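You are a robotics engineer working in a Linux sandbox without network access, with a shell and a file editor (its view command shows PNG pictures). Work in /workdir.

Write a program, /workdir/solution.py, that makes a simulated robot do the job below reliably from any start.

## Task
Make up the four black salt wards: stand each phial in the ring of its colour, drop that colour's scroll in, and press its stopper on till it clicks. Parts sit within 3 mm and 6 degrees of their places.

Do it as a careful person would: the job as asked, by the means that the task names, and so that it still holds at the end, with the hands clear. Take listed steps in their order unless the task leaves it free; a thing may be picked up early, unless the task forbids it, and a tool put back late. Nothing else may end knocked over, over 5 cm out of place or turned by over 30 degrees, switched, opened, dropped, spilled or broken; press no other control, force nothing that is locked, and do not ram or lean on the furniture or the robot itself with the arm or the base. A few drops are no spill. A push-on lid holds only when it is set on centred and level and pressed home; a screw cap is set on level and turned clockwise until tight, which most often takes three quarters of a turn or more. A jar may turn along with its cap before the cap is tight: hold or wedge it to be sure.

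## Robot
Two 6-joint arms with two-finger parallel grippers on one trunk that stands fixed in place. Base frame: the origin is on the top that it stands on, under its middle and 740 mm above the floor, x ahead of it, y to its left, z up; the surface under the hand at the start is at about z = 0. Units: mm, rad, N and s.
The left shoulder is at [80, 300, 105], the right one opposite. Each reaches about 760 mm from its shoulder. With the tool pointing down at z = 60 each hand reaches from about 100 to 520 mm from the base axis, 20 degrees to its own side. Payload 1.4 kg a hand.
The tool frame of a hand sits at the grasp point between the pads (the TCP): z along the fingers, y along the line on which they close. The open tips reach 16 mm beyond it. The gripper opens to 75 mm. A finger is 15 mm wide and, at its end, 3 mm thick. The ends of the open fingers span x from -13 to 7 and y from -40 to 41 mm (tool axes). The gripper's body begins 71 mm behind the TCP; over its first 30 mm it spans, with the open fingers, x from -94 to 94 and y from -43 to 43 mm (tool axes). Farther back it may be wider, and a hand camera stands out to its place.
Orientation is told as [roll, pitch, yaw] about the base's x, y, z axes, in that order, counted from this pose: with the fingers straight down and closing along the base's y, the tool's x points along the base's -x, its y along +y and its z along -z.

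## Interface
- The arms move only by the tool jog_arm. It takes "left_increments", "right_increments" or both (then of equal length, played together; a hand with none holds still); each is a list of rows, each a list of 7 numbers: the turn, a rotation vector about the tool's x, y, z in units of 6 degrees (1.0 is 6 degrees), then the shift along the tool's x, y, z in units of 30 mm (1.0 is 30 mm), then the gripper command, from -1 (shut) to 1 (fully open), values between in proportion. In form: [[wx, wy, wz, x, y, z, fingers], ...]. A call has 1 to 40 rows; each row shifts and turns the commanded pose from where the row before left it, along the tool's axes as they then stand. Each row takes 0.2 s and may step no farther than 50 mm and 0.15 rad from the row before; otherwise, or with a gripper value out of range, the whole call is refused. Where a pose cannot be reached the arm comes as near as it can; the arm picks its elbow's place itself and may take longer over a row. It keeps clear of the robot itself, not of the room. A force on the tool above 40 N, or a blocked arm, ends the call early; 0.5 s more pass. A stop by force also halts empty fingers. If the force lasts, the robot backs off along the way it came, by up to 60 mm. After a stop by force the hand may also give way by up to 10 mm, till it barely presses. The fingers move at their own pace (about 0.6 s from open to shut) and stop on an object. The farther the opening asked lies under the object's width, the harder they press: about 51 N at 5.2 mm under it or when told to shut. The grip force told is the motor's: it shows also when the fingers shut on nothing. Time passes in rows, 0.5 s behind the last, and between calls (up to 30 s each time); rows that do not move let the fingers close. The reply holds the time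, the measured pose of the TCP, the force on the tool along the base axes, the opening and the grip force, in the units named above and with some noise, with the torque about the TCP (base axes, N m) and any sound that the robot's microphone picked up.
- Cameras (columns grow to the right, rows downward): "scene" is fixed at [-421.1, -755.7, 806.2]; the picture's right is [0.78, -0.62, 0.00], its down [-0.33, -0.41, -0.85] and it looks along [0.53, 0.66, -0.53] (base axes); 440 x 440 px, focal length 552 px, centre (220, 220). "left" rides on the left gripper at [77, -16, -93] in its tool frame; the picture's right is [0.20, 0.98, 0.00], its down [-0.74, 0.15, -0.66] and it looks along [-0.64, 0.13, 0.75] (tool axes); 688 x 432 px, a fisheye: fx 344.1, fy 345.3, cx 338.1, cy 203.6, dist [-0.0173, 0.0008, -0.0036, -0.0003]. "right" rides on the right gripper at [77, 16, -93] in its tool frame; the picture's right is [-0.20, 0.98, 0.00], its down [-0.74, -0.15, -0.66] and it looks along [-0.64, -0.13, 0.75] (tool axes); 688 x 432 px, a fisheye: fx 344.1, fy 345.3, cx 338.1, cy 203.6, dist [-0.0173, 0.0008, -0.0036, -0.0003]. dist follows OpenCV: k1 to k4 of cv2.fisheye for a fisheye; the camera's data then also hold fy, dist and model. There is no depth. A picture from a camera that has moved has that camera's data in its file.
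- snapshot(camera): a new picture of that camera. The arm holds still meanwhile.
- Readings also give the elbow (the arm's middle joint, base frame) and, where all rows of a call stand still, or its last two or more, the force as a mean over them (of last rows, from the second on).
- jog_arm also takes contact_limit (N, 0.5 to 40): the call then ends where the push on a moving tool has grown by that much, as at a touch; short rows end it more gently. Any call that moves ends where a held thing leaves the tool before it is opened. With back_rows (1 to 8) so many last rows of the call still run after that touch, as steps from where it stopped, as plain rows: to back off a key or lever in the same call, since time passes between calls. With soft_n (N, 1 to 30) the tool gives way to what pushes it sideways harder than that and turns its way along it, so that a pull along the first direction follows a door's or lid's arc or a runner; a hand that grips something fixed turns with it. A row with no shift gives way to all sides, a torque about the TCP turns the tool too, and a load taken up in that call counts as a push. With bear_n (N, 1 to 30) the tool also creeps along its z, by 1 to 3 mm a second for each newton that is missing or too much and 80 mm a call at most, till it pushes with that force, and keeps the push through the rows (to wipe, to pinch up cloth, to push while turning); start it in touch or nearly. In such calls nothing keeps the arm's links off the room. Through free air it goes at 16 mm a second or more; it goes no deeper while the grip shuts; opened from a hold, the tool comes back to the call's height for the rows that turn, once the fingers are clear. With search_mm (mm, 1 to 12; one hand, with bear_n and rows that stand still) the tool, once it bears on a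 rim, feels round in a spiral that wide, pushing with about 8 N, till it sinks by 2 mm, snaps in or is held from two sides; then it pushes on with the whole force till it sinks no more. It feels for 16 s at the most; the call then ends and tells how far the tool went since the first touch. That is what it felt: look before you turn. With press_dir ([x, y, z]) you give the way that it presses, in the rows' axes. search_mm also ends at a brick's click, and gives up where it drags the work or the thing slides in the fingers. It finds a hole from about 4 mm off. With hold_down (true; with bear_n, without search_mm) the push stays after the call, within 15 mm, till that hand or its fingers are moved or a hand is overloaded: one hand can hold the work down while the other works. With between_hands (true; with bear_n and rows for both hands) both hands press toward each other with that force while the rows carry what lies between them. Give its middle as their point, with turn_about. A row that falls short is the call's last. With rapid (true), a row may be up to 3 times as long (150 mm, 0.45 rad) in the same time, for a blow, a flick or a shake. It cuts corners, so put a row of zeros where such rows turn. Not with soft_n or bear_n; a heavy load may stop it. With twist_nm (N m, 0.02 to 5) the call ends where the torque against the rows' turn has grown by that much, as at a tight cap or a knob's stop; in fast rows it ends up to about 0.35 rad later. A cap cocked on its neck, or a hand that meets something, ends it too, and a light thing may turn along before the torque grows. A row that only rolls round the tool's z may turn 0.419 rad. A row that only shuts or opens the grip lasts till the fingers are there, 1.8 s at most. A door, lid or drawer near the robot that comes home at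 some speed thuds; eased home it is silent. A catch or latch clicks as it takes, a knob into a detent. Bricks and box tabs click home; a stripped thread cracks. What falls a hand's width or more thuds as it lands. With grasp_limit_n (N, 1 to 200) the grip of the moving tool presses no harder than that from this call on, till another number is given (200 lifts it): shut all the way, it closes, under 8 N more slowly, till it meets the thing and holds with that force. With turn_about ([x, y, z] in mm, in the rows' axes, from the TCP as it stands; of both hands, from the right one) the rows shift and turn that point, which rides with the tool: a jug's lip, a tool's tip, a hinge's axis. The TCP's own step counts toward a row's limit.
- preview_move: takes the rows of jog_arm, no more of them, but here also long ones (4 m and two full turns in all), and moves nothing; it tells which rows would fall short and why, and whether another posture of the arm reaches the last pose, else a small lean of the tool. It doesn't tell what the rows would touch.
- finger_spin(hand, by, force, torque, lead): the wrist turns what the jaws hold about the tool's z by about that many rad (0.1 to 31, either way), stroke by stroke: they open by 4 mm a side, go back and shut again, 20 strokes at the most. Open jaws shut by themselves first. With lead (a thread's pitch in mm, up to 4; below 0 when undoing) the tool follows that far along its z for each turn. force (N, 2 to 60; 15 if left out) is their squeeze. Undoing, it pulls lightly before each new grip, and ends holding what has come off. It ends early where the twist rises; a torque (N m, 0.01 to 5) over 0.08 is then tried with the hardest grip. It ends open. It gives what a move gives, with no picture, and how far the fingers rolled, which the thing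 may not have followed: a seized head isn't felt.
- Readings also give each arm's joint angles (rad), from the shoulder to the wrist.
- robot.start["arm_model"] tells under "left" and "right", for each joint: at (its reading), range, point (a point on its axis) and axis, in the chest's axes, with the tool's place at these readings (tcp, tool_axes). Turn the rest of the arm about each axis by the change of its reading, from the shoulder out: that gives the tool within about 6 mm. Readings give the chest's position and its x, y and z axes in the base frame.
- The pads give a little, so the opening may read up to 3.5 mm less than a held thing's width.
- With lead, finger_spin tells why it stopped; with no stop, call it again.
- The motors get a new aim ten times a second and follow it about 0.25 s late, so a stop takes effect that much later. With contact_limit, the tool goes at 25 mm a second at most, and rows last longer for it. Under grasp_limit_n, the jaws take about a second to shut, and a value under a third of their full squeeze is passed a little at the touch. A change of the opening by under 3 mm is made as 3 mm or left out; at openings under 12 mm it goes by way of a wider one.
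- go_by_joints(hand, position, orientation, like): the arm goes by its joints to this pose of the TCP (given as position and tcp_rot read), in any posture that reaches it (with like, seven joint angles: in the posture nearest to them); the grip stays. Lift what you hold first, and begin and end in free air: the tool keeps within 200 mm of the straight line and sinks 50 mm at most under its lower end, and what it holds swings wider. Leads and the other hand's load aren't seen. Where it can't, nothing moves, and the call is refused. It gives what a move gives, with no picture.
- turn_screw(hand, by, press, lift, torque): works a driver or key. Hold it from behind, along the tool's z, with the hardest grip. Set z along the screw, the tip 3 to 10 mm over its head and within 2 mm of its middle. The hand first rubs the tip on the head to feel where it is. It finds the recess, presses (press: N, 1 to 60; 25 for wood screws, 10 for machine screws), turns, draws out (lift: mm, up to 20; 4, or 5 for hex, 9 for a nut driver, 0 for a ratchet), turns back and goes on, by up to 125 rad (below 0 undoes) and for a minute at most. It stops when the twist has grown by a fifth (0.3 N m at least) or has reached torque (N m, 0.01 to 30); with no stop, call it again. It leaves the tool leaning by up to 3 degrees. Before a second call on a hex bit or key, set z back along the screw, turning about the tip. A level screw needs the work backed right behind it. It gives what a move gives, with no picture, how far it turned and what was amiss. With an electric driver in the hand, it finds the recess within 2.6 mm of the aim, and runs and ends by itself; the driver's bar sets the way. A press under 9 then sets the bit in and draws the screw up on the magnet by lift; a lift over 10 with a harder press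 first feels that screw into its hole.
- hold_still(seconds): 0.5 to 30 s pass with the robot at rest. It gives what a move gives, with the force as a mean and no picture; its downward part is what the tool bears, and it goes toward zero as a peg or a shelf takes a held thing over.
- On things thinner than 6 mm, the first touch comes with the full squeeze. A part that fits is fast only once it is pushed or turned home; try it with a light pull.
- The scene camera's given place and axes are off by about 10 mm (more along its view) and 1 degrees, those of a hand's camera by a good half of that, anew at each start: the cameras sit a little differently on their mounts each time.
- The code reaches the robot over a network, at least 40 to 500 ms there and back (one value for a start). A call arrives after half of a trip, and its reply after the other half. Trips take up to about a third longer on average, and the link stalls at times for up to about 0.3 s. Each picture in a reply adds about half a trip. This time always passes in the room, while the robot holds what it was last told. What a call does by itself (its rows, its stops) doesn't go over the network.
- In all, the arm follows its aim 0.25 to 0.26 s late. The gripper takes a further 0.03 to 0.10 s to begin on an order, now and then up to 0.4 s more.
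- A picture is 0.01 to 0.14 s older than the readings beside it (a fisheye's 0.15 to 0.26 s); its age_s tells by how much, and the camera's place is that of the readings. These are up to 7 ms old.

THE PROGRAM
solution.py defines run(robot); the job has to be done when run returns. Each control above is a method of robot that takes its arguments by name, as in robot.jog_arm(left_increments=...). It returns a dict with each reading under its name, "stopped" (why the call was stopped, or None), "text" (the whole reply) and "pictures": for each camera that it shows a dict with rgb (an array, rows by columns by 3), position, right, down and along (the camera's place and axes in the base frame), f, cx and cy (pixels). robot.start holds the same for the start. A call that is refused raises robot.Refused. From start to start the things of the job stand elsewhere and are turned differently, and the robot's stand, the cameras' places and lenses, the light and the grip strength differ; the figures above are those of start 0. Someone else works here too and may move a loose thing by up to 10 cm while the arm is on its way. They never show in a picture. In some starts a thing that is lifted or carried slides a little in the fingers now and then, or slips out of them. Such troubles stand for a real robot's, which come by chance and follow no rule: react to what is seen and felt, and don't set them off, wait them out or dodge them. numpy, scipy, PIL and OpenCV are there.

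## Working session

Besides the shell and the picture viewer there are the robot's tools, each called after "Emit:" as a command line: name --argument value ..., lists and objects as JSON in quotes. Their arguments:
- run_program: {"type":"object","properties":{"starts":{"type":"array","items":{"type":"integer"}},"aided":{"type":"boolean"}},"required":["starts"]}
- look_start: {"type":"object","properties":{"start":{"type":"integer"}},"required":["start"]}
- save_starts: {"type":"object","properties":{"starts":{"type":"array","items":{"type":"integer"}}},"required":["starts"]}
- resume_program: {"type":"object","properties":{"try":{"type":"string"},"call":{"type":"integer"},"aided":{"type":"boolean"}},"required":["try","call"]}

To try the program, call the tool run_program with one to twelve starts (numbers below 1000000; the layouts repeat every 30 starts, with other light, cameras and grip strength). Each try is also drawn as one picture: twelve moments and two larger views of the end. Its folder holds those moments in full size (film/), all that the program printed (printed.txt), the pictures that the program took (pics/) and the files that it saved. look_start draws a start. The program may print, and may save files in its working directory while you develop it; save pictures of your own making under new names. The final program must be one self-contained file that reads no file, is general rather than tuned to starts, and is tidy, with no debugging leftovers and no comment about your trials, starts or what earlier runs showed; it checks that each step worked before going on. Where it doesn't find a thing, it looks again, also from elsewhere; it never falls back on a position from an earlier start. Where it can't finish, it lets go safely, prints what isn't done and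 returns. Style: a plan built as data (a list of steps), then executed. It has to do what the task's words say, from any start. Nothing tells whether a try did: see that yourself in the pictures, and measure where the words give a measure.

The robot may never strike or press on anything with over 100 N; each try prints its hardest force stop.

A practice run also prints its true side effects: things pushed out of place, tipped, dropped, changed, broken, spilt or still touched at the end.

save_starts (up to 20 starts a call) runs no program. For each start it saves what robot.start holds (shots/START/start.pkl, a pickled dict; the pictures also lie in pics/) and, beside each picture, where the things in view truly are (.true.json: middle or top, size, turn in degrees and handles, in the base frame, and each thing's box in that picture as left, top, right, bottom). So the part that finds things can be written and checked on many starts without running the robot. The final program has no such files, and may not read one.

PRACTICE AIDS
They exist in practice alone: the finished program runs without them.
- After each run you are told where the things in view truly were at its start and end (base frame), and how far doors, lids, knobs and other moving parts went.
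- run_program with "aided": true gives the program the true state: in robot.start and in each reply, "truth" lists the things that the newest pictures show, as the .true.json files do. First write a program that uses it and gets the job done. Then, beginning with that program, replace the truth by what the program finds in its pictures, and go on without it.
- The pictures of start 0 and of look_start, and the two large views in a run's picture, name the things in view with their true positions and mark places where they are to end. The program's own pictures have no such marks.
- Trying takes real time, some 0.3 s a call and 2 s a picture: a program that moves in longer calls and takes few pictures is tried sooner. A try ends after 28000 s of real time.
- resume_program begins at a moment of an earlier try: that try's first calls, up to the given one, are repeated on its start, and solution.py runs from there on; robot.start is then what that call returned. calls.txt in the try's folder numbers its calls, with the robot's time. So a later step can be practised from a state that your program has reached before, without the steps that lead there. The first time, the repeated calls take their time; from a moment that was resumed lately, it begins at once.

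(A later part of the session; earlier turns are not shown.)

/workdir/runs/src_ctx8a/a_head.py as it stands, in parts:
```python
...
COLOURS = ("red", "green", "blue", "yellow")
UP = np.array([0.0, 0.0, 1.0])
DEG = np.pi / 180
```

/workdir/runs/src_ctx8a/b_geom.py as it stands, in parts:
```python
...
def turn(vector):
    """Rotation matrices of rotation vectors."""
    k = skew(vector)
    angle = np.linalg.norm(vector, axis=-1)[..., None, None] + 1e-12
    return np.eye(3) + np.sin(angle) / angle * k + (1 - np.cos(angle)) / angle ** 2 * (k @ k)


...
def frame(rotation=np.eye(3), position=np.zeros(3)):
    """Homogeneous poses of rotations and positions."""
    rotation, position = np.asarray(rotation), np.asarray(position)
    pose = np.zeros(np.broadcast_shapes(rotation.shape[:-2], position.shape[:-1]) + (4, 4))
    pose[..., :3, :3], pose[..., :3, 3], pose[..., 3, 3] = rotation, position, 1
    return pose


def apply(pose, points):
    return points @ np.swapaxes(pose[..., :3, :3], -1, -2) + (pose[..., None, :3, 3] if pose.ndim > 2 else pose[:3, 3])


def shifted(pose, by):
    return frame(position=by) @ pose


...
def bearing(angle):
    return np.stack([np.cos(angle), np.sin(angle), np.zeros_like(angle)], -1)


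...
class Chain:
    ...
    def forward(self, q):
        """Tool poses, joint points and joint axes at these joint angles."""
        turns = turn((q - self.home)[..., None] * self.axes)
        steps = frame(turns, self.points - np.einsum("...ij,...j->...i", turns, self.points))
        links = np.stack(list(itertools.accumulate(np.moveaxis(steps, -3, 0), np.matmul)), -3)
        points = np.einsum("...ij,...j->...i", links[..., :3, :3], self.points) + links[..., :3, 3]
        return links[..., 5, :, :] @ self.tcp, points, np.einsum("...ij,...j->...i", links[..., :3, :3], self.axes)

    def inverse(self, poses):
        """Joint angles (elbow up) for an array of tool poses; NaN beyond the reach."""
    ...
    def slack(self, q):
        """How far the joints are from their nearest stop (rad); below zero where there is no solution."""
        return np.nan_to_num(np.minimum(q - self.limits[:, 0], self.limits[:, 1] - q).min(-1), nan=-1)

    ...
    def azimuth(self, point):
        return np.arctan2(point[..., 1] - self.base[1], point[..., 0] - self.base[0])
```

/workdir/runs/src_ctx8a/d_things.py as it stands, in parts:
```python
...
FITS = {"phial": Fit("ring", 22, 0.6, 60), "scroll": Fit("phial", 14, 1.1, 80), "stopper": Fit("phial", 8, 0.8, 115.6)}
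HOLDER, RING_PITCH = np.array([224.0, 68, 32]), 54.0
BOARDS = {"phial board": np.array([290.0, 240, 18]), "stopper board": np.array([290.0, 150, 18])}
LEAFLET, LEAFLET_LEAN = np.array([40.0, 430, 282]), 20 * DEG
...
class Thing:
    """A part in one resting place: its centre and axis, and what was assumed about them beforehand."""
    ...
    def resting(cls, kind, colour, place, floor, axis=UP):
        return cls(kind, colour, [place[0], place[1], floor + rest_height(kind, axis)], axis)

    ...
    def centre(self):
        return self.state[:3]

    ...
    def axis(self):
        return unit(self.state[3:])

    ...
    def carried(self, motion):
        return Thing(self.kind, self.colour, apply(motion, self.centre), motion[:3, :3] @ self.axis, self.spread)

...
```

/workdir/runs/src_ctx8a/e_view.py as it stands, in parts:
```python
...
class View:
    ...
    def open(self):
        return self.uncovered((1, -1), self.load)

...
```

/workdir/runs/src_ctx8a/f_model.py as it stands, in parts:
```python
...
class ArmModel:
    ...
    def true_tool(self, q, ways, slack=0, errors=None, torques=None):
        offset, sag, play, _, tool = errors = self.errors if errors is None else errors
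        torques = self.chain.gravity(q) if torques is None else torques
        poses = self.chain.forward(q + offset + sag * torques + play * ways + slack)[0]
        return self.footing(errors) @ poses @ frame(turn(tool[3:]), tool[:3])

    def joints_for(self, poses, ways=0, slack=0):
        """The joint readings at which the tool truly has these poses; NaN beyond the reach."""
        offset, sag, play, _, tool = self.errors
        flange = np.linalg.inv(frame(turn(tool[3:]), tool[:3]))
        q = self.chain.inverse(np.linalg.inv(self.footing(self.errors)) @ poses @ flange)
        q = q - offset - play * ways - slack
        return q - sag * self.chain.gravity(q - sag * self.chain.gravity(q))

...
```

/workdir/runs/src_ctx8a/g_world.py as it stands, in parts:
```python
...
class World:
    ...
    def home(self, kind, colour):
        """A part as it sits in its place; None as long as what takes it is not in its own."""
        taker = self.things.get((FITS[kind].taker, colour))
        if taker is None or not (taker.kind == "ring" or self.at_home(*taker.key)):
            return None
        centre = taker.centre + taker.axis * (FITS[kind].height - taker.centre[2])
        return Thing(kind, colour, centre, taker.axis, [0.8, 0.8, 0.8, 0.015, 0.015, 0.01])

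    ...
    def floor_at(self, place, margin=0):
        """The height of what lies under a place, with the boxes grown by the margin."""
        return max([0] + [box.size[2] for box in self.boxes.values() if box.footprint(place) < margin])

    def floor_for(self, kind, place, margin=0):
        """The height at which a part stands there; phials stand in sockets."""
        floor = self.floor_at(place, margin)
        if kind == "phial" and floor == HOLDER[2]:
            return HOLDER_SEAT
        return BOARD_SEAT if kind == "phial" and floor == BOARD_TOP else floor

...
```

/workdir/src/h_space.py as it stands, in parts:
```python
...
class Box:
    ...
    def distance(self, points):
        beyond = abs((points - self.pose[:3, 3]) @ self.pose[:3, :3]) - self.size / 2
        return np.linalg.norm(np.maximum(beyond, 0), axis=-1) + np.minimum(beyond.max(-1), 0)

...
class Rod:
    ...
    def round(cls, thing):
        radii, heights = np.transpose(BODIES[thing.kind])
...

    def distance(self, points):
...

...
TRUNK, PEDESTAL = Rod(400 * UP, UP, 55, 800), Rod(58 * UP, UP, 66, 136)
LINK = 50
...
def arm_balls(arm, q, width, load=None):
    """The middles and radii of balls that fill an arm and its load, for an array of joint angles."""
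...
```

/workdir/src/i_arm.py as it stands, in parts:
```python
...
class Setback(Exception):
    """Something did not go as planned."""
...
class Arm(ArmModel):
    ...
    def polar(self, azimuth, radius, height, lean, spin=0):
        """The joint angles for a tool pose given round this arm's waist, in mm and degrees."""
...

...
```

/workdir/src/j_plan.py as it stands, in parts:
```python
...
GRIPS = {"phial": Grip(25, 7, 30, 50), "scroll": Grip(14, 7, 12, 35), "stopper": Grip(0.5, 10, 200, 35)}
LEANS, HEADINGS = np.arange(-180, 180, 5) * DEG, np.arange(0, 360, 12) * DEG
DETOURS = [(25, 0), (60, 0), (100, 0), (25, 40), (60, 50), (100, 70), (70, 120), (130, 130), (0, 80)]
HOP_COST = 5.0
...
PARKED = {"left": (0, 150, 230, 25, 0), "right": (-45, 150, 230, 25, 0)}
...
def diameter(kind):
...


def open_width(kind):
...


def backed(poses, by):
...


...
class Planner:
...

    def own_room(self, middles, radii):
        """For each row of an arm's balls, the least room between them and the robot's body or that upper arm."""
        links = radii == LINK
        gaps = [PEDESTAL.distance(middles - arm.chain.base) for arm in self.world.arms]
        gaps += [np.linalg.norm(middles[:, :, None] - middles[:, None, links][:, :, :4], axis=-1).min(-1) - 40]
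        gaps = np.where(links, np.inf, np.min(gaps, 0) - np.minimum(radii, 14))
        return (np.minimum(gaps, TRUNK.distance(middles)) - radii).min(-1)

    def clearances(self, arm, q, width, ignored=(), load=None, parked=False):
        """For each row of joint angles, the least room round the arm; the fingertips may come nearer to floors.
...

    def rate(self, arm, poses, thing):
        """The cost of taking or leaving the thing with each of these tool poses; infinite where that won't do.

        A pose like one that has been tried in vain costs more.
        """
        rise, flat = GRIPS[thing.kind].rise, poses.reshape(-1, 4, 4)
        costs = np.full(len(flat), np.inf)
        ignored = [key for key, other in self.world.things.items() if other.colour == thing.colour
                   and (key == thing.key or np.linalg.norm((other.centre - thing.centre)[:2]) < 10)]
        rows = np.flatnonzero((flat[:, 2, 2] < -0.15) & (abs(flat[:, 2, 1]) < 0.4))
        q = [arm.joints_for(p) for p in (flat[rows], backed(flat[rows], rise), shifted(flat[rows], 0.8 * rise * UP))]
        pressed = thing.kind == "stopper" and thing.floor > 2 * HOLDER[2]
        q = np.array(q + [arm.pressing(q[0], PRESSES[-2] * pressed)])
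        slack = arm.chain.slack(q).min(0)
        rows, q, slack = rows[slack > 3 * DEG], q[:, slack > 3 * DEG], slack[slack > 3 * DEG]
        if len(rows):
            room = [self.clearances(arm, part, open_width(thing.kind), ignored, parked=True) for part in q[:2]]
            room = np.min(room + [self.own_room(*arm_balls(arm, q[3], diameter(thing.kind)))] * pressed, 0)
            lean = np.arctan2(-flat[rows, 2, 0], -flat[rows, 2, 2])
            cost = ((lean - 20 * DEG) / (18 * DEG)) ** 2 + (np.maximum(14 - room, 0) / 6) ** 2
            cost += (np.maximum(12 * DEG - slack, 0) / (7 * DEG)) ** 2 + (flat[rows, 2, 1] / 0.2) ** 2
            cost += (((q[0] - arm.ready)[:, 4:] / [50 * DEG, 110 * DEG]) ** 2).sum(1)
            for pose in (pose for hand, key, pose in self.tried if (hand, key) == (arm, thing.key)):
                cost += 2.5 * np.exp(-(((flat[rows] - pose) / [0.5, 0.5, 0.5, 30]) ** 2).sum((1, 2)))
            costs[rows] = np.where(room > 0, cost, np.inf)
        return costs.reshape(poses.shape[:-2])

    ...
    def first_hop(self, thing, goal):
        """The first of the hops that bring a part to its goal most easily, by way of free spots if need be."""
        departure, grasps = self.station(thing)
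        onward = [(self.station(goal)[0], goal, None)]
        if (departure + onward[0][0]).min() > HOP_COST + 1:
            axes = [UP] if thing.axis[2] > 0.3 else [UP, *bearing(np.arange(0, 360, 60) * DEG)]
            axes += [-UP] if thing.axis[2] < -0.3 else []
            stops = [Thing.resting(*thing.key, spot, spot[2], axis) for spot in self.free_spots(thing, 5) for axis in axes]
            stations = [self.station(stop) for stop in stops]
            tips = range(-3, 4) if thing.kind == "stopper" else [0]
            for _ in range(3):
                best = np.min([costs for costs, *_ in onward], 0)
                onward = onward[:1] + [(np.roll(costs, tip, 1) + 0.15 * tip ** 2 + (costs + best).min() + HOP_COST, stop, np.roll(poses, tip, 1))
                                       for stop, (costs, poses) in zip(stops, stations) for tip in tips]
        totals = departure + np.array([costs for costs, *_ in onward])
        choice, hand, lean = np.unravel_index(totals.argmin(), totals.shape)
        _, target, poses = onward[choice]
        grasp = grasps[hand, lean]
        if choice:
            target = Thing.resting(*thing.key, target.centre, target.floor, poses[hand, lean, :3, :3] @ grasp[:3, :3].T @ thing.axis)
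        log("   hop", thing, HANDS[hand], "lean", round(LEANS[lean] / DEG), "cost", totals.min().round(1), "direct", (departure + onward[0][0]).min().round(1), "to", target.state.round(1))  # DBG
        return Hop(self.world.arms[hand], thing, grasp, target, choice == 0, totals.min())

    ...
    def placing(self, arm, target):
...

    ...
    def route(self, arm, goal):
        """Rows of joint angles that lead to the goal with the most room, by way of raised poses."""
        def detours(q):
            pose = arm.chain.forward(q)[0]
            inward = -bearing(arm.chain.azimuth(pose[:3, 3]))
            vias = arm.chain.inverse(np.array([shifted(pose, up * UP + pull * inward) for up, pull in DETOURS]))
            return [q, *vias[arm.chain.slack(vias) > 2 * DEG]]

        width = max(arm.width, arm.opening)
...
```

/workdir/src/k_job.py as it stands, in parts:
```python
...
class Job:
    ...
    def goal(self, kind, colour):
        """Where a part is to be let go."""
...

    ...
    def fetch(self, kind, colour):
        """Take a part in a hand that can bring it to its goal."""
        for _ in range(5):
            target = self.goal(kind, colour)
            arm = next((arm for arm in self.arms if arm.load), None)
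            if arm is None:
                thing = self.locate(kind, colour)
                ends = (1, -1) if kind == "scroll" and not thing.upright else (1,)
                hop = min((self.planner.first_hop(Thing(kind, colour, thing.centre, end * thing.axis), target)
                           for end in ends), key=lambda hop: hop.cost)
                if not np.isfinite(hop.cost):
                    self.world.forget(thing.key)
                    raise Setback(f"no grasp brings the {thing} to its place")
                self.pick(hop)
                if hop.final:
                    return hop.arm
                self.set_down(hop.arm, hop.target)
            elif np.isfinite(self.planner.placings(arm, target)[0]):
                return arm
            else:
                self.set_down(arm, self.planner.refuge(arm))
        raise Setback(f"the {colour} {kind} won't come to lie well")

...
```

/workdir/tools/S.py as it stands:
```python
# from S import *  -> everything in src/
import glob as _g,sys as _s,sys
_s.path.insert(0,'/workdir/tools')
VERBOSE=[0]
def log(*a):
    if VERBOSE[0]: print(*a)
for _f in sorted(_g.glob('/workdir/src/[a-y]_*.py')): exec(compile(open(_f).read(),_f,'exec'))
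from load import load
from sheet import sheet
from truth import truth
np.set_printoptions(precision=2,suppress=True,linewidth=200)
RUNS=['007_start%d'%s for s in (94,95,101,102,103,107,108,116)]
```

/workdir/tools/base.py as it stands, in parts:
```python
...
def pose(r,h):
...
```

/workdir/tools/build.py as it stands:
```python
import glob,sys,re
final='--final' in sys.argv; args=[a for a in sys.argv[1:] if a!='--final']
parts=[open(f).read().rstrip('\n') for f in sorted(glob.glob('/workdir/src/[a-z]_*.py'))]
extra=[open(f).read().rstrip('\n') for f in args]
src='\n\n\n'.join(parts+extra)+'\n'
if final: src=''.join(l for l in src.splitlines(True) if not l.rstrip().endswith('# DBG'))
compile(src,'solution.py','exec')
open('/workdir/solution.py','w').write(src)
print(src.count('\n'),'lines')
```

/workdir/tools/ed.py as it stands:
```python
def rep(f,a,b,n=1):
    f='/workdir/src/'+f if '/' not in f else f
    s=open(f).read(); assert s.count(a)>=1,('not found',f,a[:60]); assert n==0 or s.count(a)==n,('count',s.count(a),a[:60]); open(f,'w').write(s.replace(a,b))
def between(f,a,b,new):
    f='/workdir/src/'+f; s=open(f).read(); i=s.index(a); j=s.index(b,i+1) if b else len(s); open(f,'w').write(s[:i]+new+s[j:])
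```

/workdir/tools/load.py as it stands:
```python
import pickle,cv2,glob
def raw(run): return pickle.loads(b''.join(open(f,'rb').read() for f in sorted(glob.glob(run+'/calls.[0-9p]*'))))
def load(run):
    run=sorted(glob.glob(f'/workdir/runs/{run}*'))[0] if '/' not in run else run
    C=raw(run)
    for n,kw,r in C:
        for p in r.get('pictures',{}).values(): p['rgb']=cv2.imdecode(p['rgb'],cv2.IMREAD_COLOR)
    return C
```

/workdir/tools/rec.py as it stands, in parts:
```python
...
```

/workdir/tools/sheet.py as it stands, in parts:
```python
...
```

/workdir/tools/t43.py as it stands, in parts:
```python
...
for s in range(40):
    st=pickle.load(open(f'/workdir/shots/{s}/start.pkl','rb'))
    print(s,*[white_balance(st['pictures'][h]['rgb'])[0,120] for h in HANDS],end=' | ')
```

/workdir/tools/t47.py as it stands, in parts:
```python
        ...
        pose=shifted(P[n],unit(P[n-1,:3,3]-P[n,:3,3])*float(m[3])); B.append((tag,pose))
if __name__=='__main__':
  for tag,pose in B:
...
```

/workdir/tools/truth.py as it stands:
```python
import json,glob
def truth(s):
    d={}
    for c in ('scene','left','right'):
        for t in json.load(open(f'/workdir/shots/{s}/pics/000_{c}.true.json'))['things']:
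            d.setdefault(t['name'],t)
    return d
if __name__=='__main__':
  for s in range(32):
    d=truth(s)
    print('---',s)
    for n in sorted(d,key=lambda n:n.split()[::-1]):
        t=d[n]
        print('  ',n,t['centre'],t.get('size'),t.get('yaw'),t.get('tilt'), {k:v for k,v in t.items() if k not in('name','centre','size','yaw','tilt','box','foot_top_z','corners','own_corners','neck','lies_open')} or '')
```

```bash
cd /workdir/tools; python3 -c "
from truth import truth
for s in (11,17):
  for n,t in sorted(truth(s).items()): print(n,{k:v for k,v in t.items() if k not in('name','box')})
" | cut -c1-330 | head -60; python3 -c "
from truth import truth
for s in range(30):
  T=truth(s); print(s,[k+' '+c for k in ('phial','scroll','stopper') for c in ('red','green','blue','yellow') if c+' '+k not in T],[n for n in T if n.split()[0] not in ('red','green','blue','yellow')])
" | cut -c1-200
```

```text
blue phial {'centre': [303.0, 327.0, 54.0], 'size': [25.0, 25.0, 100.0], 'yaw': -84.0, 'tilt': 0, 'foot_top_z': [4.0, 104.0]}
blue scroll {'centre': [501.0, -196.0, 36.0], 'size': [16.0, 16.0, 36.0], 'yaw': 85.0, 'tilt': 0, 'foot_top_z': [18.0, 54.0]}
green phial {'centre': [359.0, 423.0, 54.0], 'size': [25.0, 25.0, 100.0], 'yaw': -84.0, 'tilt': 0, 'foot_top_z': [4.0, 104.0]}
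green scroll {'centre': [314.0, -62.0, 18.0], 'size': [16.0, 16.0, 36.0], 'yaw': -113.0, 'tilt': 0, 'foot_top_z': [0.0, 36.0]}
green stopper {'centre': [428.0, -176.0, 30.0], 'size': [27.0, 27.0, 23.0], 'yaw': 102.0, 'tilt': 0, 'foot_top_z': [18.0, 41.0]}
phial board {'centre': [332.0, 380.0, 9.0], 'size': [240.0, 290.0, 18.0], 'yaw': -84.0, 'tilt': 0, 'foot_top_z': [0.0, 18.0]}
purple t-shirt {'centre': [190.0, -490.0, 26.0], 'corners': [[99.0, -440.0, 10.0], [164.0, -606.0, 20.0], [331.0, -504.0, 6.0], [143.0, -381.0, 7.0]], 'top_z': 82.0, 'own_corners': [[102.0, -443.0, 2.0], [218.0, -561.0, 2.0], [237.0, -539.0, 16.0], [168.0, -416.0, 1.0]], 'lies_open': 0.2, 'neck': [297.0, -554.0, 8.0]}
red phial {'centre': [435.0, 341.0, 54.0], 'size': [25.0, 25.0, 100.0], 'yaw': -84.0, 'tilt': 0, 'foot_top_z': [4.0, 104.0]}
red scroll {'centre': [179.0, -53.0, 18.0], 'size': [16.0, 16.0, 36.0], 'yaw': -52.0, 'tilt': 0, 'foot_top_z': [0.0, 36.0]}
red stopper {'centre': [447.0, -109.0, 30.0], 'size': [27.0, 27.0, 23.0], 'yaw': -88.0, 'tilt': 0, 'foot_top_z': [18.0, 41.0]}
soapstone holder {'centre': [341.0, 134.0, 16.0], 'size': [224.0, 68.0, 32.0], 'yaw': 176.0, 'tilt': 0, 'foot_top_z': [0.0, 32.0]}
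stopper board {'centre': [360.0, -159.0, 9.0], 'size': [150.0, 290.0, 18.0], 'yaw': -90.0, 'tilt': 0, 'foot_top_z': [0.0, 18.0]}
ward set leaflet {'centre': [626.0, 129.0, 133.0], 'size': [420.0, 193.0, 265.0], 'yaw': -89.0, 'tilt': 0, 'foot_top_z': [0.0, 265.0]}
yellow phial {'centre': [228.0, 409.0, 54.0], 'size': [25.0, 25.0, 100.0], 'yaw': -84.0, 'tilt': 0, 'foot_top_z': [4.0, 104.0]}
yellow scroll {'centre': [374.0, -166.0, 36.0], 'size': [16.0, 16.0, 36.0], 'yaw': -2.0, 'tilt': 0, 'foot_top_z': [18.0, 54.0]}
yellow stopper {'centre': [333.0, -288.0, 12.0], 'size': [27.0, 27.0, 23.0], 'yaw': -90.0, 'tilt': 0, 'foot_top_z': [0.0, 23.0]}
blue phial {'centre': [276.0, 141.0, 54.0], 'size': [25.0, 25.0, 100.0], 'yaw': -90.0, 'tilt': 0, 'foot_top_z': [4.0, 104.0]}
blue scroll {'centre': [265.0, -375.0, 36.0], 'size': [16.0, 16.0, 36.0], 'yaw': -103.0, 'tilt': 0, 'foot_top_z': [18.0, 54.0]}
blue stopper {'centre': [121.0, -450.0, 12.0], 'size': [27.0, 27.0, 23.0], 'yaw': 116.0, 'tilt': 0, 'foot_top_z': [0.0, 23.0]}
green phial {'centre': [342.0, 231.0, 54.0], 'size': [25.0, 25.0, 100.0], 'yaw': -90.0, 'tilt': 0, 'foot_top_z': [4.0, 104.0]}
green scroll {'centre': [272.0, -475.0, 8.0], 'size': [16.0, 16.0, 36.0], 'yaw': -7.0, 'tilt': 90, 'foot_top_z': [-3.0, 19.0]}
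green stopper {'centre': [333.0, -287.0, 13.0], 'size': [27.0, 27.0, 23.0], 'yaw': 28.0, 'tilt': 63, 'foot_top_z': [-9.0, 35.0]}
phial board {'centre': [310.0, 191.0, 9.0], 'size': [240.0, 290.0, 18.0], 'yaw': -90.0, 'tilt': 0, 'foot_top_z': [0.0, 18.0]}
red phial {'centre': [408.0, 141.0, 54.0], 'size': [25.0, 25.0, 100.0], 'yaw': -90.0, 'tilt': 0, 'foot_top_z': [4.0, 104.0]}
red scroll {'centre': [228.0, -244.0, 18.0], 'size': [16.0, 16.0, 36.0], 'yaw': -41.0, 'tilt': 0, 'foot_top_z': [0.0, 36.0]}
red stopper {'centre': [232.0, -466.0, 12.0], 'size': [27.0, 27.0, 23.0], 'yaw': 7.0, 'tilt': 0, 'foot_top_z': [0.0, 23.0]}
soapstone holder {'centre': [328.0, -29.0, 16.0], 'size': [224.0, 68.0, 32.0], 'yaw': -164.0, 'tilt': 0, 'foot_top_z': [0.0, 32.0]}
stopper board {'centre': [296.0, -380.0, 9.0], 'size': [150.0, 290.0, 18.0], 'yaw': -97.0, 'tilt': 0, 'foot_top_z': [0.0, 18.0]}
ward set leaflet {'centre': [577.0, -86.0, 133.0], 'size': [420.0, 193.0, 265.0], 'yaw': -89.0, 'tilt': 0, 'foot_top_z': [0.0, 265.0]}
yellow phial {'centre': [210.0, 231.0, 54.0], 'size': [25.0, 25.0, 100.0], 'yaw': -90.0, 'tilt': 0, 'foot_top_z': [4.0, 104.0]}
yellow scroll {'centre': [306.0, -389.0, 36.0], 'size': [16.0, 16.0, 36.0], 'yaw': 108.0, 'tilt': 0, 'foot_top_z': [18.0, 54.0]}
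yellow stopper {'centre': [405.0, -290.0, 13.0], 'size': [27.0, 27.0, 23.0], 'yaw': 175.0, 'tilt': 90, 'foot_top_z': [-3.0, 29.0]}
0 ['stopper blue'] ['soapstone holder', 'phial board', 'stopper board', 'ward set leaflet', 'purple t-shirt']
1 [] ['soapstone holder', 'stopper board', 'phial board', 'ward set leaflet']
2 [] ['soapstone holder', 'phial board', 'stopper board', 'ward set leaflet']
3 [] ['soapstone holder', 'phial board', 'stopper board', 'ward set leaflet']
4 [] ['soapstone holder', 'phial board', 'stopper board', 'purple t-shirt']
5 ['scroll red'] ['soapstone holder', 'phial board', 'stopper board', 'purple t-shirt', 'ward set leaflet']
6 [] ['soapstone holder', 'stopper board', 'phial board', 'ward set leaflet']
7 [] ['soapstone holder', 'phial board', 'stopper board', 'purple t-shirt']
8 [] ['soapstone holder', 'phial board', 'stopper board', 'purple t-shirt']
9 [] ['soapstone holder', 'phial board', 'stopper board', 'purple t-shirt']
10 [] ['soapstone holder', 'phial board', 'stopper board', 'ward set leaflet']
11 ['stopper blue'] ['soapstone holder', 'phial board', 'stopper board', 'ward set leaflet', 'purple t-shirt']
12 [] ['soapstone holder', 'phial board', 'stopper board', 'purple t-shirt']
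13 [] ['soapstone holder', 'purple t-shirt', 'phial board', 'stopper board']
14 [] ['soapstone holder', 'phial board', 'stopper board', 'ward set leaflet']
15 [] ['soapstone holder', 'phial board', 'stopper board', 'ward set leaflet']
16 [] ['soapstone holder', 'phial board', 'stopper board', 'purple t-shirt']
17 [] ['soapstone holder', 'phial board', 'stopper board', 'ward set leaflet']
18 [] ['soapstone holder', 'stopper board', 'phial board', 'ward set leaflet']
19 [] ['soapstone holder', 'stopper board', 'phial board', 'ward set leaflet']
20 [] ['soapstone holder', 'phial board', 'stopper board', 'ward set leaflet']
21 [] ['soapstone holder', 'stopper board', 'phial board', 'ward set leaflet']
22 [] ['soapstone holder', 'phial board', 'stopper board', 'ward set leaflet']
23 ['scroll red'] ['soapstone holder', 'stopper board', 'phial board', 'ward set leaflet', 'purple t-shirt']
24 [] ['soapstone holder', 'stopper board', 'phial board', 'ward set leaflet']
25 ['stopper blue'] ['soapstone holder', 'phial board', 'stopper board', 'ward set leaflet', 'purple t-shirt']
26 [] ['soapstone holder', 'phial board', 'stopper board', 'ward set leaflet']
27 [] ['soapstone holder', 'phial board', 'stopper board', 'ward set leaflet']
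28 [] ['soapstone holder', 'phial board', 'stopper board', 'ward set leaflet']
29 ['scroll blue'] ['soapstone holder', 'stopper board', 'phial board', 'ward set leaflet', 'purple t-shirt']
```

```bash
cd /workdir/tools; cat > tp.py <<'EOF'
# tp.py SEED STARTS.. : pure planning on truth worlds (seed>0: things shifted at random)
from S import *
import pickle,time
class R: pass
def make(s,rng,shift=0):
    R.start=pickle.load(open(f'/workdir/shots/{s}/start.pkl','rb')); J=Job(R); W=J.world; T=truth(s)
    box=lambda t,size,d=0: Box(frame(turn((t['yaw']+d)*DEG*UP),t['centre']),size)
    for n in BOARDS: W.boxes[n]=box(T[n],BOARDS[n],90)
    H=W.boxes['holder']=box(T['soapstone holder'],HOLDER)
    if 'ward set leaflet' in T:
        t=T['ward set leaflet']; W.leaflet=Box(frame(turn((t['yaw']+90)*DEG*UP),np.multiply(t['centre'],[1,1,0]))@frame(turn([0,LEAFLET_LEAN,0]),[-96.5,0,0])@frame(position=LEAFLET*[.5,0,.5]),LEAFLET)
    for i,c in zip(rng.permutation(4),COLOURS): W.things['ring',c]=Thing('ring',c,apply(H.pose,np.array([(i-1.5)*54,0,16])))
    for k,c in itertools.product(FITS,COLOURS):
        t=T.get(f'{c} {k}')
        if not t: continue
        a=np.cos(t['tilt']*DEG)*UP+np.sin(t['tilt']*DEG)*bearing(rng.uniform(0,6.3))
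        p=np.array(t['centre']); W.things[k,c]=Thing.resting(k,c,p,W.floor_for(k,p),a)
    for key,t in list(W.things.items()):
        if shift and t.kind in('stopper','scroll') and rng.random()<.6:
            for _ in range(30):
                p=t.centre+rng.uniform(40,100)*bearing(rng.uniform(0,6.3))
                if min(np.linalg.norm((p-o.centre)[:2]) for o in W.things.values())>40 and W.floor_at(p,20)==W.floor_at(p,-20)==round(t.floor) and min(np.linalg.norm((p-a.chain.base)[:2]) for a in J.arms)>90 and p[0]>110 and (not W.leaflet or W.leaflet.distance(p)>25 and p[0]<W.leaflet.pose[0,3]):
                    W.things[key]=Thing(*key,p,t.axis); break
    for a in J.arms: a.q=a.polar(*PARKED[a.hand])
    return J
def play(J):
    W,P=J.world,J.planner; out=[]
    def go(arm,pose):
        o=J.arms[1-J.arms.index(arm)]; o.q=o.polar(*PARKED[o.hand]); arm.q=P.route(arm,arm.joints_for(pose[None])[0])[-1]
    for k,c in itertools.product(FITS,COLOURS):
        if (k,c) not in W.things: continue
        t0=W.things[k,c]; cs=[]
        try:
            for n in range(5):
                t=W.things[k,c]; g=J.goal(k,c)
                h=min((P.first_hop(Thing(k,c,t.centre,e*t.axis),g) for e in ((1,-1) if k=='scroll' and not t.upright else (1,))),key=lambda h:h.cost)
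                cs.append(h.arm.hand[0]+'%.0f'%h.cost)
                if not np.isfinite(h.cost): raise Setback('no grasp')
                a=h.arm; a.width=a.opening=open_width(k); go(a,backed(h.grasp,GRIPS[k].rise)); del W.things[k,c]
                a.load=h.thing.carried(np.linalg.inv(h.grasp)); a.width=diameter(k); a.opening=0; a.q=a.joints_for(shifted(h.grasp,.8*GRIPS[k].rise*UP)[None])[0]
                p=P.placing(a,h.target); go(a,shifted(p,(FITS[k].entry+16 if h.final else .8*GRIPS[k].rise)*UP))
                a.load=None; a.width=a.opening=open_width(k); a.q=a.joints_for(backed(p,GRIPS[k].rise)[None])[0]
                if h.final: break
                ax=h.target.axis
                if k=='stopper' and ax[2]>.9: ax=UP
                W.things[k,c]=Thing.resting(k,c,h.target.centre,h.target.floor,ax)
            else: raise Setback('too many hops')
            if len(cs)>1 and t0.upright or len(cs)>2 or h.cost>6: out.append(f'{k[:2]}{t0.centre[:2].round()} t{np.arccos(t0.axis[2])/DEG:.0f} '+'>'.join(cs))
        except Setback as e:
            out.append(f'FAIL {t0} {t0.state.round(1)} {cs} {e}')
            for a in J.arms: a.q=a.polar(*PARKED[a.hand]); a.load=None
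        W.things[k,c]=W.home(k,c)
    return out
if __name__=='__main__':
    seed=int(sys.argv[1])
    for s in map(int,sys.argv[2:]):
        t=time.time(); print(s,'; '.join(play(make(s,np.random.default_rng(seed*100+s),seed))),'%.0fs'%(time.time()-t),flush=True)
EOF
export OMP_NUM_THREADS=1; (timeout 550 python3 tp.py 0 $(seq 0 14) > ../v/a.txt 2>&1 &  timeout 550 python3 tp.py 0 $(seq 15 29) > ../v/b.txt 2>&1; wait); cat ../v/a.txt ../v/b.txt
```

```text
Traceback (most recent call last):
  File "/workdir/tools/tp.py", line 57, in <module>
    t=time.time(); print(s,'; '.join(play(make(s,np.random.default_rng(seed*100+s),seed))),'%.0fs'%(time.time()-t),flush=True)
                                     ~~~~^^^^^^^^^^^^^^^^^^^^^^^^^^^^^^^^^^^^^^^^^^^^^^^^
  File "/workdir/tools/tp.py", line 36, in play
    h=min((P.first_hop(Thing(k,c,t.centre,e*t.axis),g) for e in ((1,-1) if k=='scroll' and not t.upright else (1,))),key=lambda h:h.cost)
  File "/workdir/tools/tp.py", line 36, in <genexpr>
    h=min((P.first_hop(Thing(k,c,t.centre,e*t.axis),g) for e in ((1,-1) if k=='scroll' and not t.upright else (1,))),key=lambda h:h.cost)
           ~~~~~~~~~~~^^^^^^^^^^^^^^^^^^^^^^^^^^^^^^^^
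  File "/workdir/src/j_plan.py", line 150, in first_hop
    departure, grasps = self.station(thing)
                        ~~~~~~~~~~~~^^^^^^^
  File "/workdir/src/j_plan.py", line 131, in station
    costs = np.array([self.rate(arm, poses, thing) for arm in self.world.arms])
                      ~~~~~~~~~^^^^^^^^^^^^^^^^^^^
  File "/workdir/src/j_plan.py", line 118, in rate
    room = np.min(room + [self.own_room(*arm_balls(arm, q[3], diameter(thing.kind)))] * pressed, 0)
                         ~~~~~~~~~~~~~~~~~~~~~~~~~~~~~~~~~~~~~~~~~~~~~~~~~~~~~~~~~~~~~^~~~~~~~~
TypeError: can't multiply sequence by non-int of type 'numpy.bool'
Traceback (most recent call last):
  File "/workdir/tools/tp.py", line 57, in <module>
    t=time.time(); print(s,'; '.join(play(make(s,np.random.default_rng(seed*100+s),seed))),'%.0fs'%(time.time()-t),flush=True)
                                     ~~~~^^^^^^^^^^^^^^^^^^^^^^^^^^^^^^^^^^^^^^^^^^^^^^^^
  File "/workdir/tools/tp.py", line 36, in play
    h=min((P.first_hop(Thing(k,c,t.centre,e*t.axis),g) for e in ((1,-1) if k=='scroll' and not t.upright else (1,))),key=lambda h:h.cost)
  File "/workdir/tools/tp.py", line 36, in <genexpr>
    h=min((P.first_hop(Thing(k,c,t.centre,e*t.axis),g) for e in ((1,-1) if k=='scroll' and not t.upright else (1,))),key=lambda h:h.cost)
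           ~~~~~~~~~~~^^^^^^^^^^^^^^^^^^^^^^^^^^^^^^^^
  File "/workdir/src/j_plan.py", line 150, in first_hop
    departure, grasps = self.station(thing)
                        ~~~~~~~~~~~~^^^^^^^
  File "/workdir/src/j_plan.py", line 131, in station
    costs = np.array([self.rate(arm, poses, thing) for arm in self.world.arms])
                      ~~~~~~~~~^^^^^^^^^^^^^^^^^^^
  File "/workdir/src/j_plan.py", line 118, in rate
    room = np.min(room + [self.own_room(*arm_balls(arm, q[3], diameter(thing.kind)))] * pressed, 0)
                         ~~~~~~~~~~~~~~~~~~~~~~~~~~~~~~~~~~~~~~~~~~~~~~~~~~~~~~~~~~~~~^~~~~~~~~
TypeError: can't multiply sequence by non-int of type 'numpy.bool'
```

```bash
cd /workdir/tools; cat > e1.py <<'EOF'
from ed import *
rep('j_plan.py','''            room = [self.clearances(arm, part, open_width(thing.kind), ignored, parked=True) for part in q[:2]]
            room = np.min(room + [self.own_room(*arm_balls(arm, q[3], diameter(thing.kind)))] * pressed, 0)
''','''            room = np.minimum(*(self.clearances(arm, part, open_width(thing.kind), ignored, parked=True) for part in q[:2]))
            if pressed:
                room = np.minimum(room, self.own_room(*arm_balls(arm, q[3], diameter(thing.kind))))
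''')
EOF
python3 e1.py
export OMP_NUM_THREADS=1; (timeout 550 python3 tp.py 0 $(seq 0 14) > ../v/a.txt 2>&1 &  timeout 550 python3 tp.py 0 $(seq 15 29) > ../v/b.txt 2>&1; wait); cat ../v/a.txt ../v/b.txt
```

```text
0 st[ 519. -170.] t64 r9 9s
1 sc[ 413. -353.] t90 r17; st[ 510. -147.] t180 r40>r21>r16 25s
2  6s
3  8s
4 sc[ 393. -263.] t90 r15; FAIL yellow stopper [ 505.  -142.    13.2    0.3   -1.     0. ] ['linf'] no grasp 18s
5 st[ 509. -124.] t131 r30>l19>r15 20s
6 sc[ 157. -235.] t0 l9 7s
7 sc[195. -57.] t90 r15 11s
8 sc[ 495. -245.] t0 r5>l0 10s
9 sc[230. -19.] t90 r13 14s
10 sc[ 190. -171.] t90 l19>l13 19s
11  5s
12 FAIL red stopper [ 460.  -556.    14.5    0.9    0.     0.5] ['linf'] no grasp 7s
13 FAIL green stopper [ 513. -387.    9.    0.   -0.   -1.] ['r32'] the right arm finds no free way 11s
14 sc[381. -78.] t90 l15 13s
15 st[ 305. -263.] t90 r13; st[ 197. -208.] t0 l6 13s
16 sc[215. -40.] t90 r13 12s
17 sc[ 272. -475.] t90 r26>r13; st[ 333. -287.] t63 r11; st[ 405. -290.] t90 r23>r15 26s
18 sc[ 396. -316.] t90 r13; st[ 557. -350.] t180 r30>r18; st[ 399. -113.] t90 r22>r13 32s
19  6s
20  6s
21  5s
22  7s
23 st[ 453. -178.] t64 r15 7s
24 st[ 267. -235.] t90 r18 10s
25 st[ 549. -162.] t180 r31>r18 14s
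26 sc[464. -58.] t90 l19; FAIL red stopper [420. -41.   9.  -0.  -0.  -1.] ['l33'] the left arm finds no free way 19s
27 sc[ 208. -107.] t90 r16; sc[ 390. -301.] t90 r16 20s
28  6s
29 FAIL blue stopper [ 206.  -222.    14.5   -0.7   -0.6    0.5] ['linf'] no grasp 7s
```

```bash
cd /workdir/tools; cat > e1.py <<'EOF'
from ed import *
rep('j_plan.py','axes = [UP] if thing.axis[2] > 0.3 else','axes = [UP] if thing.upright else')
EOF
python3 e1.py; cat > t48.py <<'EOF'
from tp import *
import tp
seed=int(sys.argv[1]); s=int(sys.argv[2])
J=make(s,np.random.default_rng(seed*100+s),seed); VERBOSE[0]=1
ro=Planner.route
def route(P,arm,goal):
    try: return ro(P,arm,goal)
    except Setback:
        print('ROUTE',arm.q/DEG,goal/DEG,arm.load,P.clearances(arm,np.array([arm.q,goal]),max(arm.width,arm.opening),load=arm.load)); print(arm.tool,arm.true_tool(goal,0)); raise
Planner.route=route
print(play(J))
EOF
for s in 4 12 13 26 29; do echo == $s; python3 t48.py 0 $s | grep -A12 -B3 "ROUTE\|FAIL" | cut -c1-200 | tail -16; done
```

```text
== 4
   route room 32.4 rows 28
   route room 22.7 rows 18
   hop yellow stopper left lean -180 cost inf direct inf to [358.5  98.6 116.    0.    0.    1. ]
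['sc[ 393. -263.] t90 r15', "FAIL yellow stopper [ 505.  -142.    13.2    0.3   -1.     0. ] ['linf'] no grasp"]
== 12
== 13
   route room -7.4 rows 41
ROUTE [  0.28  31.46  87.44  44.13 132.45  65.67] [ 73.61  10.43 121.57  69.49 110.5  -42.62] green stopper [22.72 28.82]
[[  -0.22    0.95    0.22  510.79]
 [   0.67    0.31   -0.67 -380.36]
 [  -0.71    0.     -0.71   46.26]
 [   0.      0.      0.      1.  ]] [[   0.43   -0.87    0.25  196.39]
 [  -0.75   -0.5    -0.43 -152.82]
 [   0.5    -0.     -0.87   51.53]
 [   0.      0.      0.      1.  ]]
   hop blue stopper right lean 20 cost 0.1 direct 0.1 to [ 356.  -139.9  116.     0.     0.     1. ]
   route room 34.1 rows 11
   route room 19.2 rows 23
   hop yellow stopper right lean 20 cost 0.0 direct 0.0 to [342.  -87.8 116.    0.    0.    1. ]
   route room 29.7 rows 14
   route room 19.2 rows 18
["FAIL green stopper [ 513. -387.    9.    0.   -0.   -1.] ['r32'] the right arm finds no free way"]
== 26
 [  0.61  -0.5   -0.61 -34.84]
 [ -0.71   0.    -0.71  46.27]
 [  0.     0.     0.     1.  ]] [[  0.43   0.87   0.25 196.42]
 [  0.75  -0.5    0.43 149.81]
 [  0.5    0.    -0.87  51.52]
 [  0.     0.     0.     1.  ]]
   hop green stopper right lean 20 cost 0.0 direct 0.0 to [267.6   5.8 116.    0.    0.    1. ]
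   route room 33.4 rows 13
   route room 22.7 rows 15
   hop blue stopper left lean 20 cost 0.7 direct 0.7 to [365.5  51.4 116.    0.    0.    1. ]
   route room 22.1 rows 30
--
   hop yellow stopper right lean 30 cost 0.6 direct 0.6 to [414.4  74.2 116.    0.    0.    1. ]
   route room 32.5 rows 18
   route room 22.7 rows 19
['sc[464. -58.] t90 l19', "FAIL red stopper [420. -41.   9.  -0.  -0.  -1.] ['l33'] the left arm finds no free way"]
== 29
```

```bash
cd /workdir/tools; cat > e1.py <<'EOF'
from ed import *
rep('j_plan.py','(130, 130), (0, 80)]','(130, 130), (0, 80), (60, -70)]')
EOF
python3 e1.py; export OMP_NUM_THREADS=1; python3 tp.py 0 13 26;  (timeout 500 python3 tp.py 1 $(seq 0 14) > ../v/a.txt 2>&1 &  timeout 500 python3 tp.py 1 $(seq 15 29) > ../v/b.txt 2>&1; wait); cat ../v/a.txt ../v/b.txt
```

```text
13 FAIL green stopper [ 513. -387.    9.    0.   -0.   -1.] ['r32'] the right arm finds no free way 11s
26 sc[464. -58.] t90 l19; FAIL red stopper [420. -41.   9.  -0.  -0.  -1.] ['l33'] the left arm finds no free way 17s
0 st[ 558. -215.] t64 r8 9s
1 sc[ 452. -435.] t90 r14; st[ 449. -136.] t180 r32>r21>r16 32s
2  7s
3  6s
4 sc[ 393. -263.] t90 r15; st[ 551. -177.] t90 r16 18s
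5 st[470. -42.] t131 r21>l19 17s
6 FAIL red scroll [ 147.6 -277.1   18.     0.     0.     1. ] ['linf'] no grasp 9s
7 sc[195. -57.] t90 r15 14s
8  6s
9 sc[230. -19.] t90 r15 12s
10 sc[ 117. -142.] t90 r13 13s
11  5s
12 st[ 453. -597.] t63 r9 9s
13 FAIL green stopper [ 556.4 -366.     9.    -0.    -0.    -1. ] ['r32'] the right arm finds no free way 11s
14 sc[431. -37.] t90 l17 12s
15 st[ 270. -306.] t90 r13 15s
16 sc[155. -90.] t90 r14 15s
17 sc[ 272. -475.] t90 r14; st[ 293. -268.] t63 r7; st[ 456. -297.] t90 r24>r16 21s
18 sc[ 396. -316.] t90 r14; st[ 524. -414.] t180 r30>r18; st[ 399. -113.] t90 r16 25s
19  6s
20  8s
21 ph[253. 243.] t0 l5>r0 12s
22  7s
23 FAIL yellow stopper [ 453.  -178.    14.5    0.4   -0.8    0.4] ['linf'] no grasp 8s
24  9s
25 st[ 549. -162.] t180 r31>r18 14s
26 sc[464. -58.] t90 r19>l13; st[355. -16.] t180 r32>l19>r16 31s
27 sc[ 208. -107.] t90 r15; FAIL yellow scroll [ 390.  -301.     7.7    1.     0.3    0. ] ['linf'] no grasp 17s
28  5s
29 st[ 165. -193.] t63 r7 8s
```

```bash
cd /workdir/tools; cat > t48.py <<'EOF'
from tp import *
import tp
seed=int(sys.argv[1]); s=int(sys.argv[2])
J=make(s,np.random.default_rng(seed*100+s),seed)
ro=Planner.route
def why(P,arm,q,width,load=None,ignored=()):
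    W=P.world; m,r=arm_balls(arm,q[None],width,load); o={'own':P.own_room(m,r)[0]}; m=m[0]
    o['floor']=(m[:,2]-r).min(); o['limit']=(W.left_limit-m[:,1]+15-r).min()
    for n,b in W.boxes.items(): o[n]=(b.distance(m)-r).min()
    for t in W.things.values():
        if t.kind!='ring' and t.key not in ignored: o[str(t)]=(Rod.round(t).distance(m)-r).min()
    if W.leaflet: o['leaf']=(W.leaflet.distance(m)+3-r).min()
    return [(k,round(o[k])) for k in sorted(o,key=o.get)[:3]]
def route(P,arm,goal):
    try: return ro(P,arm,goal)
    except Setback:
        w=max(arm.width,arm.opening)
        for q in (arm.q,goal):
            pose = arm.chain.forward(q)[0]; inward = -bearing(arm.chain.azimuth(pose[:3, 3]))
            print((arm.chain.slack(arm.chain.inverse(np.array([shifted(pose, up * UP + pull * inward) for up, pull in DETOURS])))/DEG).round())
        for q in np.linspace(arm.q,goal,12): print(arm.true_tool(q,0)[:3,3].round(),why(P,arm,q,w,arm.load))
        raise
Planner.route=route
if __name__=='__main__': print(play(J))
EOF
python3 t48.py 0 13; python3 -c "
from tp import *
J=make(0,np.random.default_rng(0)); print(J.arms[0].chain.limits.T/DEG, J.arms[0].ready/DEG, J.arms[0].chain.points)"
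```

```text
[39. 31. 22. 42. 34. 26. 33. 18. 45. 18.]
[ 13.   5.  -4.  12.   3.  -7.  -4. -19.  17.   3.]
[ 511. -380.   46.] [('floor', 23), ('holder', 24), ('stopper board', 30)]
[ 488. -329.   41.] [('red phial', 0), ('red scroll', 5), ('holder', 10)]
[ 461. -285.   38.] [('green phial', -21), ('green scroll', -16), ('red phial', 9)]
[ 430. -248.   37.] [('red stopper', -5), ('red phial', -5), ('green phial', -4)]
[ 397. -218.   37.] [('holder', -19), ('green phial', -12), ('green scroll', -7)]
[ 364. -195.   39.] [('blue phial', -21), ('green phial', -20), ('holder', -17)]
[ 331. -178.   41.] [('yellow phial', -19), ('blue phial', -14), ('holder', -13)]
[ 300. -166.   44.] [('yellow phial', -21), ('yellow scroll', -16), ('blue phial', -1)]
[ 271. -158.   46.] [('yellow phial', 2), ('yellow scroll', 7), ('floor', 23)]
[ 244. -153.   49.] [('floor', 26), ('holder', 39), ('phial board', 42)]
[ 219. -152.   51.] [('floor', 28), ('phial board', 44), ('own', 68)]
[ 196. -153.   52.] [('floor', 29), ('own', 39), ('phial board', 46)]
["FAIL green stopper [ 513. -387.    9.    0.   -0.   -1.] ['r32'] the right arm finds no free way"]
[[-148.    -88.     25.74  -88.      2.   -118.  ]
 [ 173.    118.    175.     88.    178.    118.  ]] [ 0.   24.67 75.56 79.76 90.    0.01] [[ 59.9 300.   64. ]
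 [ 79.9 299.8 104.9]
 [192.6 298.9 343.7]
 [444.8 296.7 348.8]
 [483.4 296.4 274.3]
 [443.4 296.5 239.5]]
```

```bash
cd /workdir/tools; cat > e1.py <<'EOF'
from ed import *
rep('j_plan.py','(130, 130), (0, 80), (60, -70)]\n','''(130, 130), (0, 80)]
LIFTS = np.array([[0, 0, 15, 0, 0, 0], [0, 0, 32, 0, 0, 0], [0, 14, 0, 0, 0, 0], [0, 14, 20, 0, 0, 0]]) * DEG
''')
rep('j_plan.py','''            return [q, *vias[arm.chain.slack(vias) > 2 * DEG]]
''','''            vias = np.vstack([vias, q - LIFTS])
            return [q, *vias[arm.chain.slack(vias) > 2 * DEG]]
''')
between('j_plan.py','    def own_room(','    def rate(','''    def own_room(self, arm, middles, radii, parked=True):
        """For each row of an arm's balls, the least room between them and the robot; the other arm may count as parked.

        The robot stops its arms some way short of itself, so the last millimetres count little.
        """
        links, other = radii == LINK, self.world.arms[1 - self.world.arms.index(arm)]
        gaps = [PEDESTAL.distance(middles - base) for base in (arm.chain.base, other.chain.base)]
        gaps += [np.linalg.norm(middles[:, :, None] - middles[:, None, links][:, :, :4], axis=-1).min(-1) - 40]
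        (centres,), sizes = arm_balls(other, (other.polar(*PARKED[other.hand]) if parked else other.q)[None], other.width)
        bulk = cKDTree(np.vstack([centres[sizes > 15], centres[0]])).query(middles, distance_upper_bound=150)[0] - 50
        gaps = np.min([np.where(links, np.inf, np.min(gaps, 0)), bulk, TRUNK.distance(middles) + 14], 0) - radii
        return np.maximum(gaps - np.minimum(radii, 14), gaps / 8).min(-1)

    def clearances(self, arm, q, width, ignored=(), load=None, parked=False):
        """For each row of joint angles, the least room round the arm; the fingertips may come nearer to floors."""
        world = self.world
        middles, radii = arm_balls(arm, q, width, load)
        floors = np.min([middles[..., 2], *(box.distance(middles) for box in world.boxes.values())], 0)
        room = [np.where(radii < 4, 4 * floors - 3 * radii, floors), world.left_limit - middles[..., 1] + 15]
        room += [Rod.round(thing).distance(middles) for thing in world.things.values()
                 if thing.kind != "ring" and thing.key not in ignored]
        room += [world.leaflet.distance(middles) + 3] if world.leaflet else []
        return np.minimum((np.min(room, 0) - radii).min(-1), self.own_room(arm, middles, radii, parked))

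''')
rep('j_plan.py','self.own_room(*arm_balls(','self.own_room(arm, *arm_balls(')
rep('j_plan.py','''(np.maximum(14 - room, 0) / 6) ** 2
''','''(np.maximum(14 - room, 0) / 6) ** 2 + 3 * np.maximum(2.5 - room, 0)
''')
rep('/workdir/tools/t48.py','P.own_room(m,r)','P.own_room(arm,m,r)')
EOF
python3 e1.py; export OMP_NUM_THREADS=1; (timeout 500 python3 tp.py 1 6 13 23 27 > ../v/a.txt 2>&1 &  timeout 500 python3 tp.py 0 13 26 6 10 15 > ../v/b.txt 2>&1; wait); cat ../v/a.txt ../v/b.txt
```

```text
6 sc[ 148. -277.] t0 r19 8s
13 st[ 556. -366.] t180 r32>l20>r16 22s
23 FAIL yellow stopper [ 453.  -178.    14.5    0.4   -0.8    0.4] ['linf'] no grasp 8s
27 sc[ 208. -107.] t90 r15; FAIL yellow scroll [ 390.  -301.     7.7    1.     0.3    0. ] ['linf'] no grasp 21s
13 st[ 513. -387.] t180 r32>l20>r16 18s
26 sc[464. -58.] t90 l19; st[420. -41.] t180 l33>l19 24s
6 sc[ 157. -235.] t0 l9 7s
10 sc[ 190. -171.] t90 l19>l13 20s
15 st[ 305. -263.] t90 r13; st[ 197. -208.] t0 r7>l0 12s
```

```bash
cd /workdir; python3 tools/build.py tools/rec.py; cp solution.py runs/sol019.py; python3 -c "import solution"
```

```text
2051 lines
```

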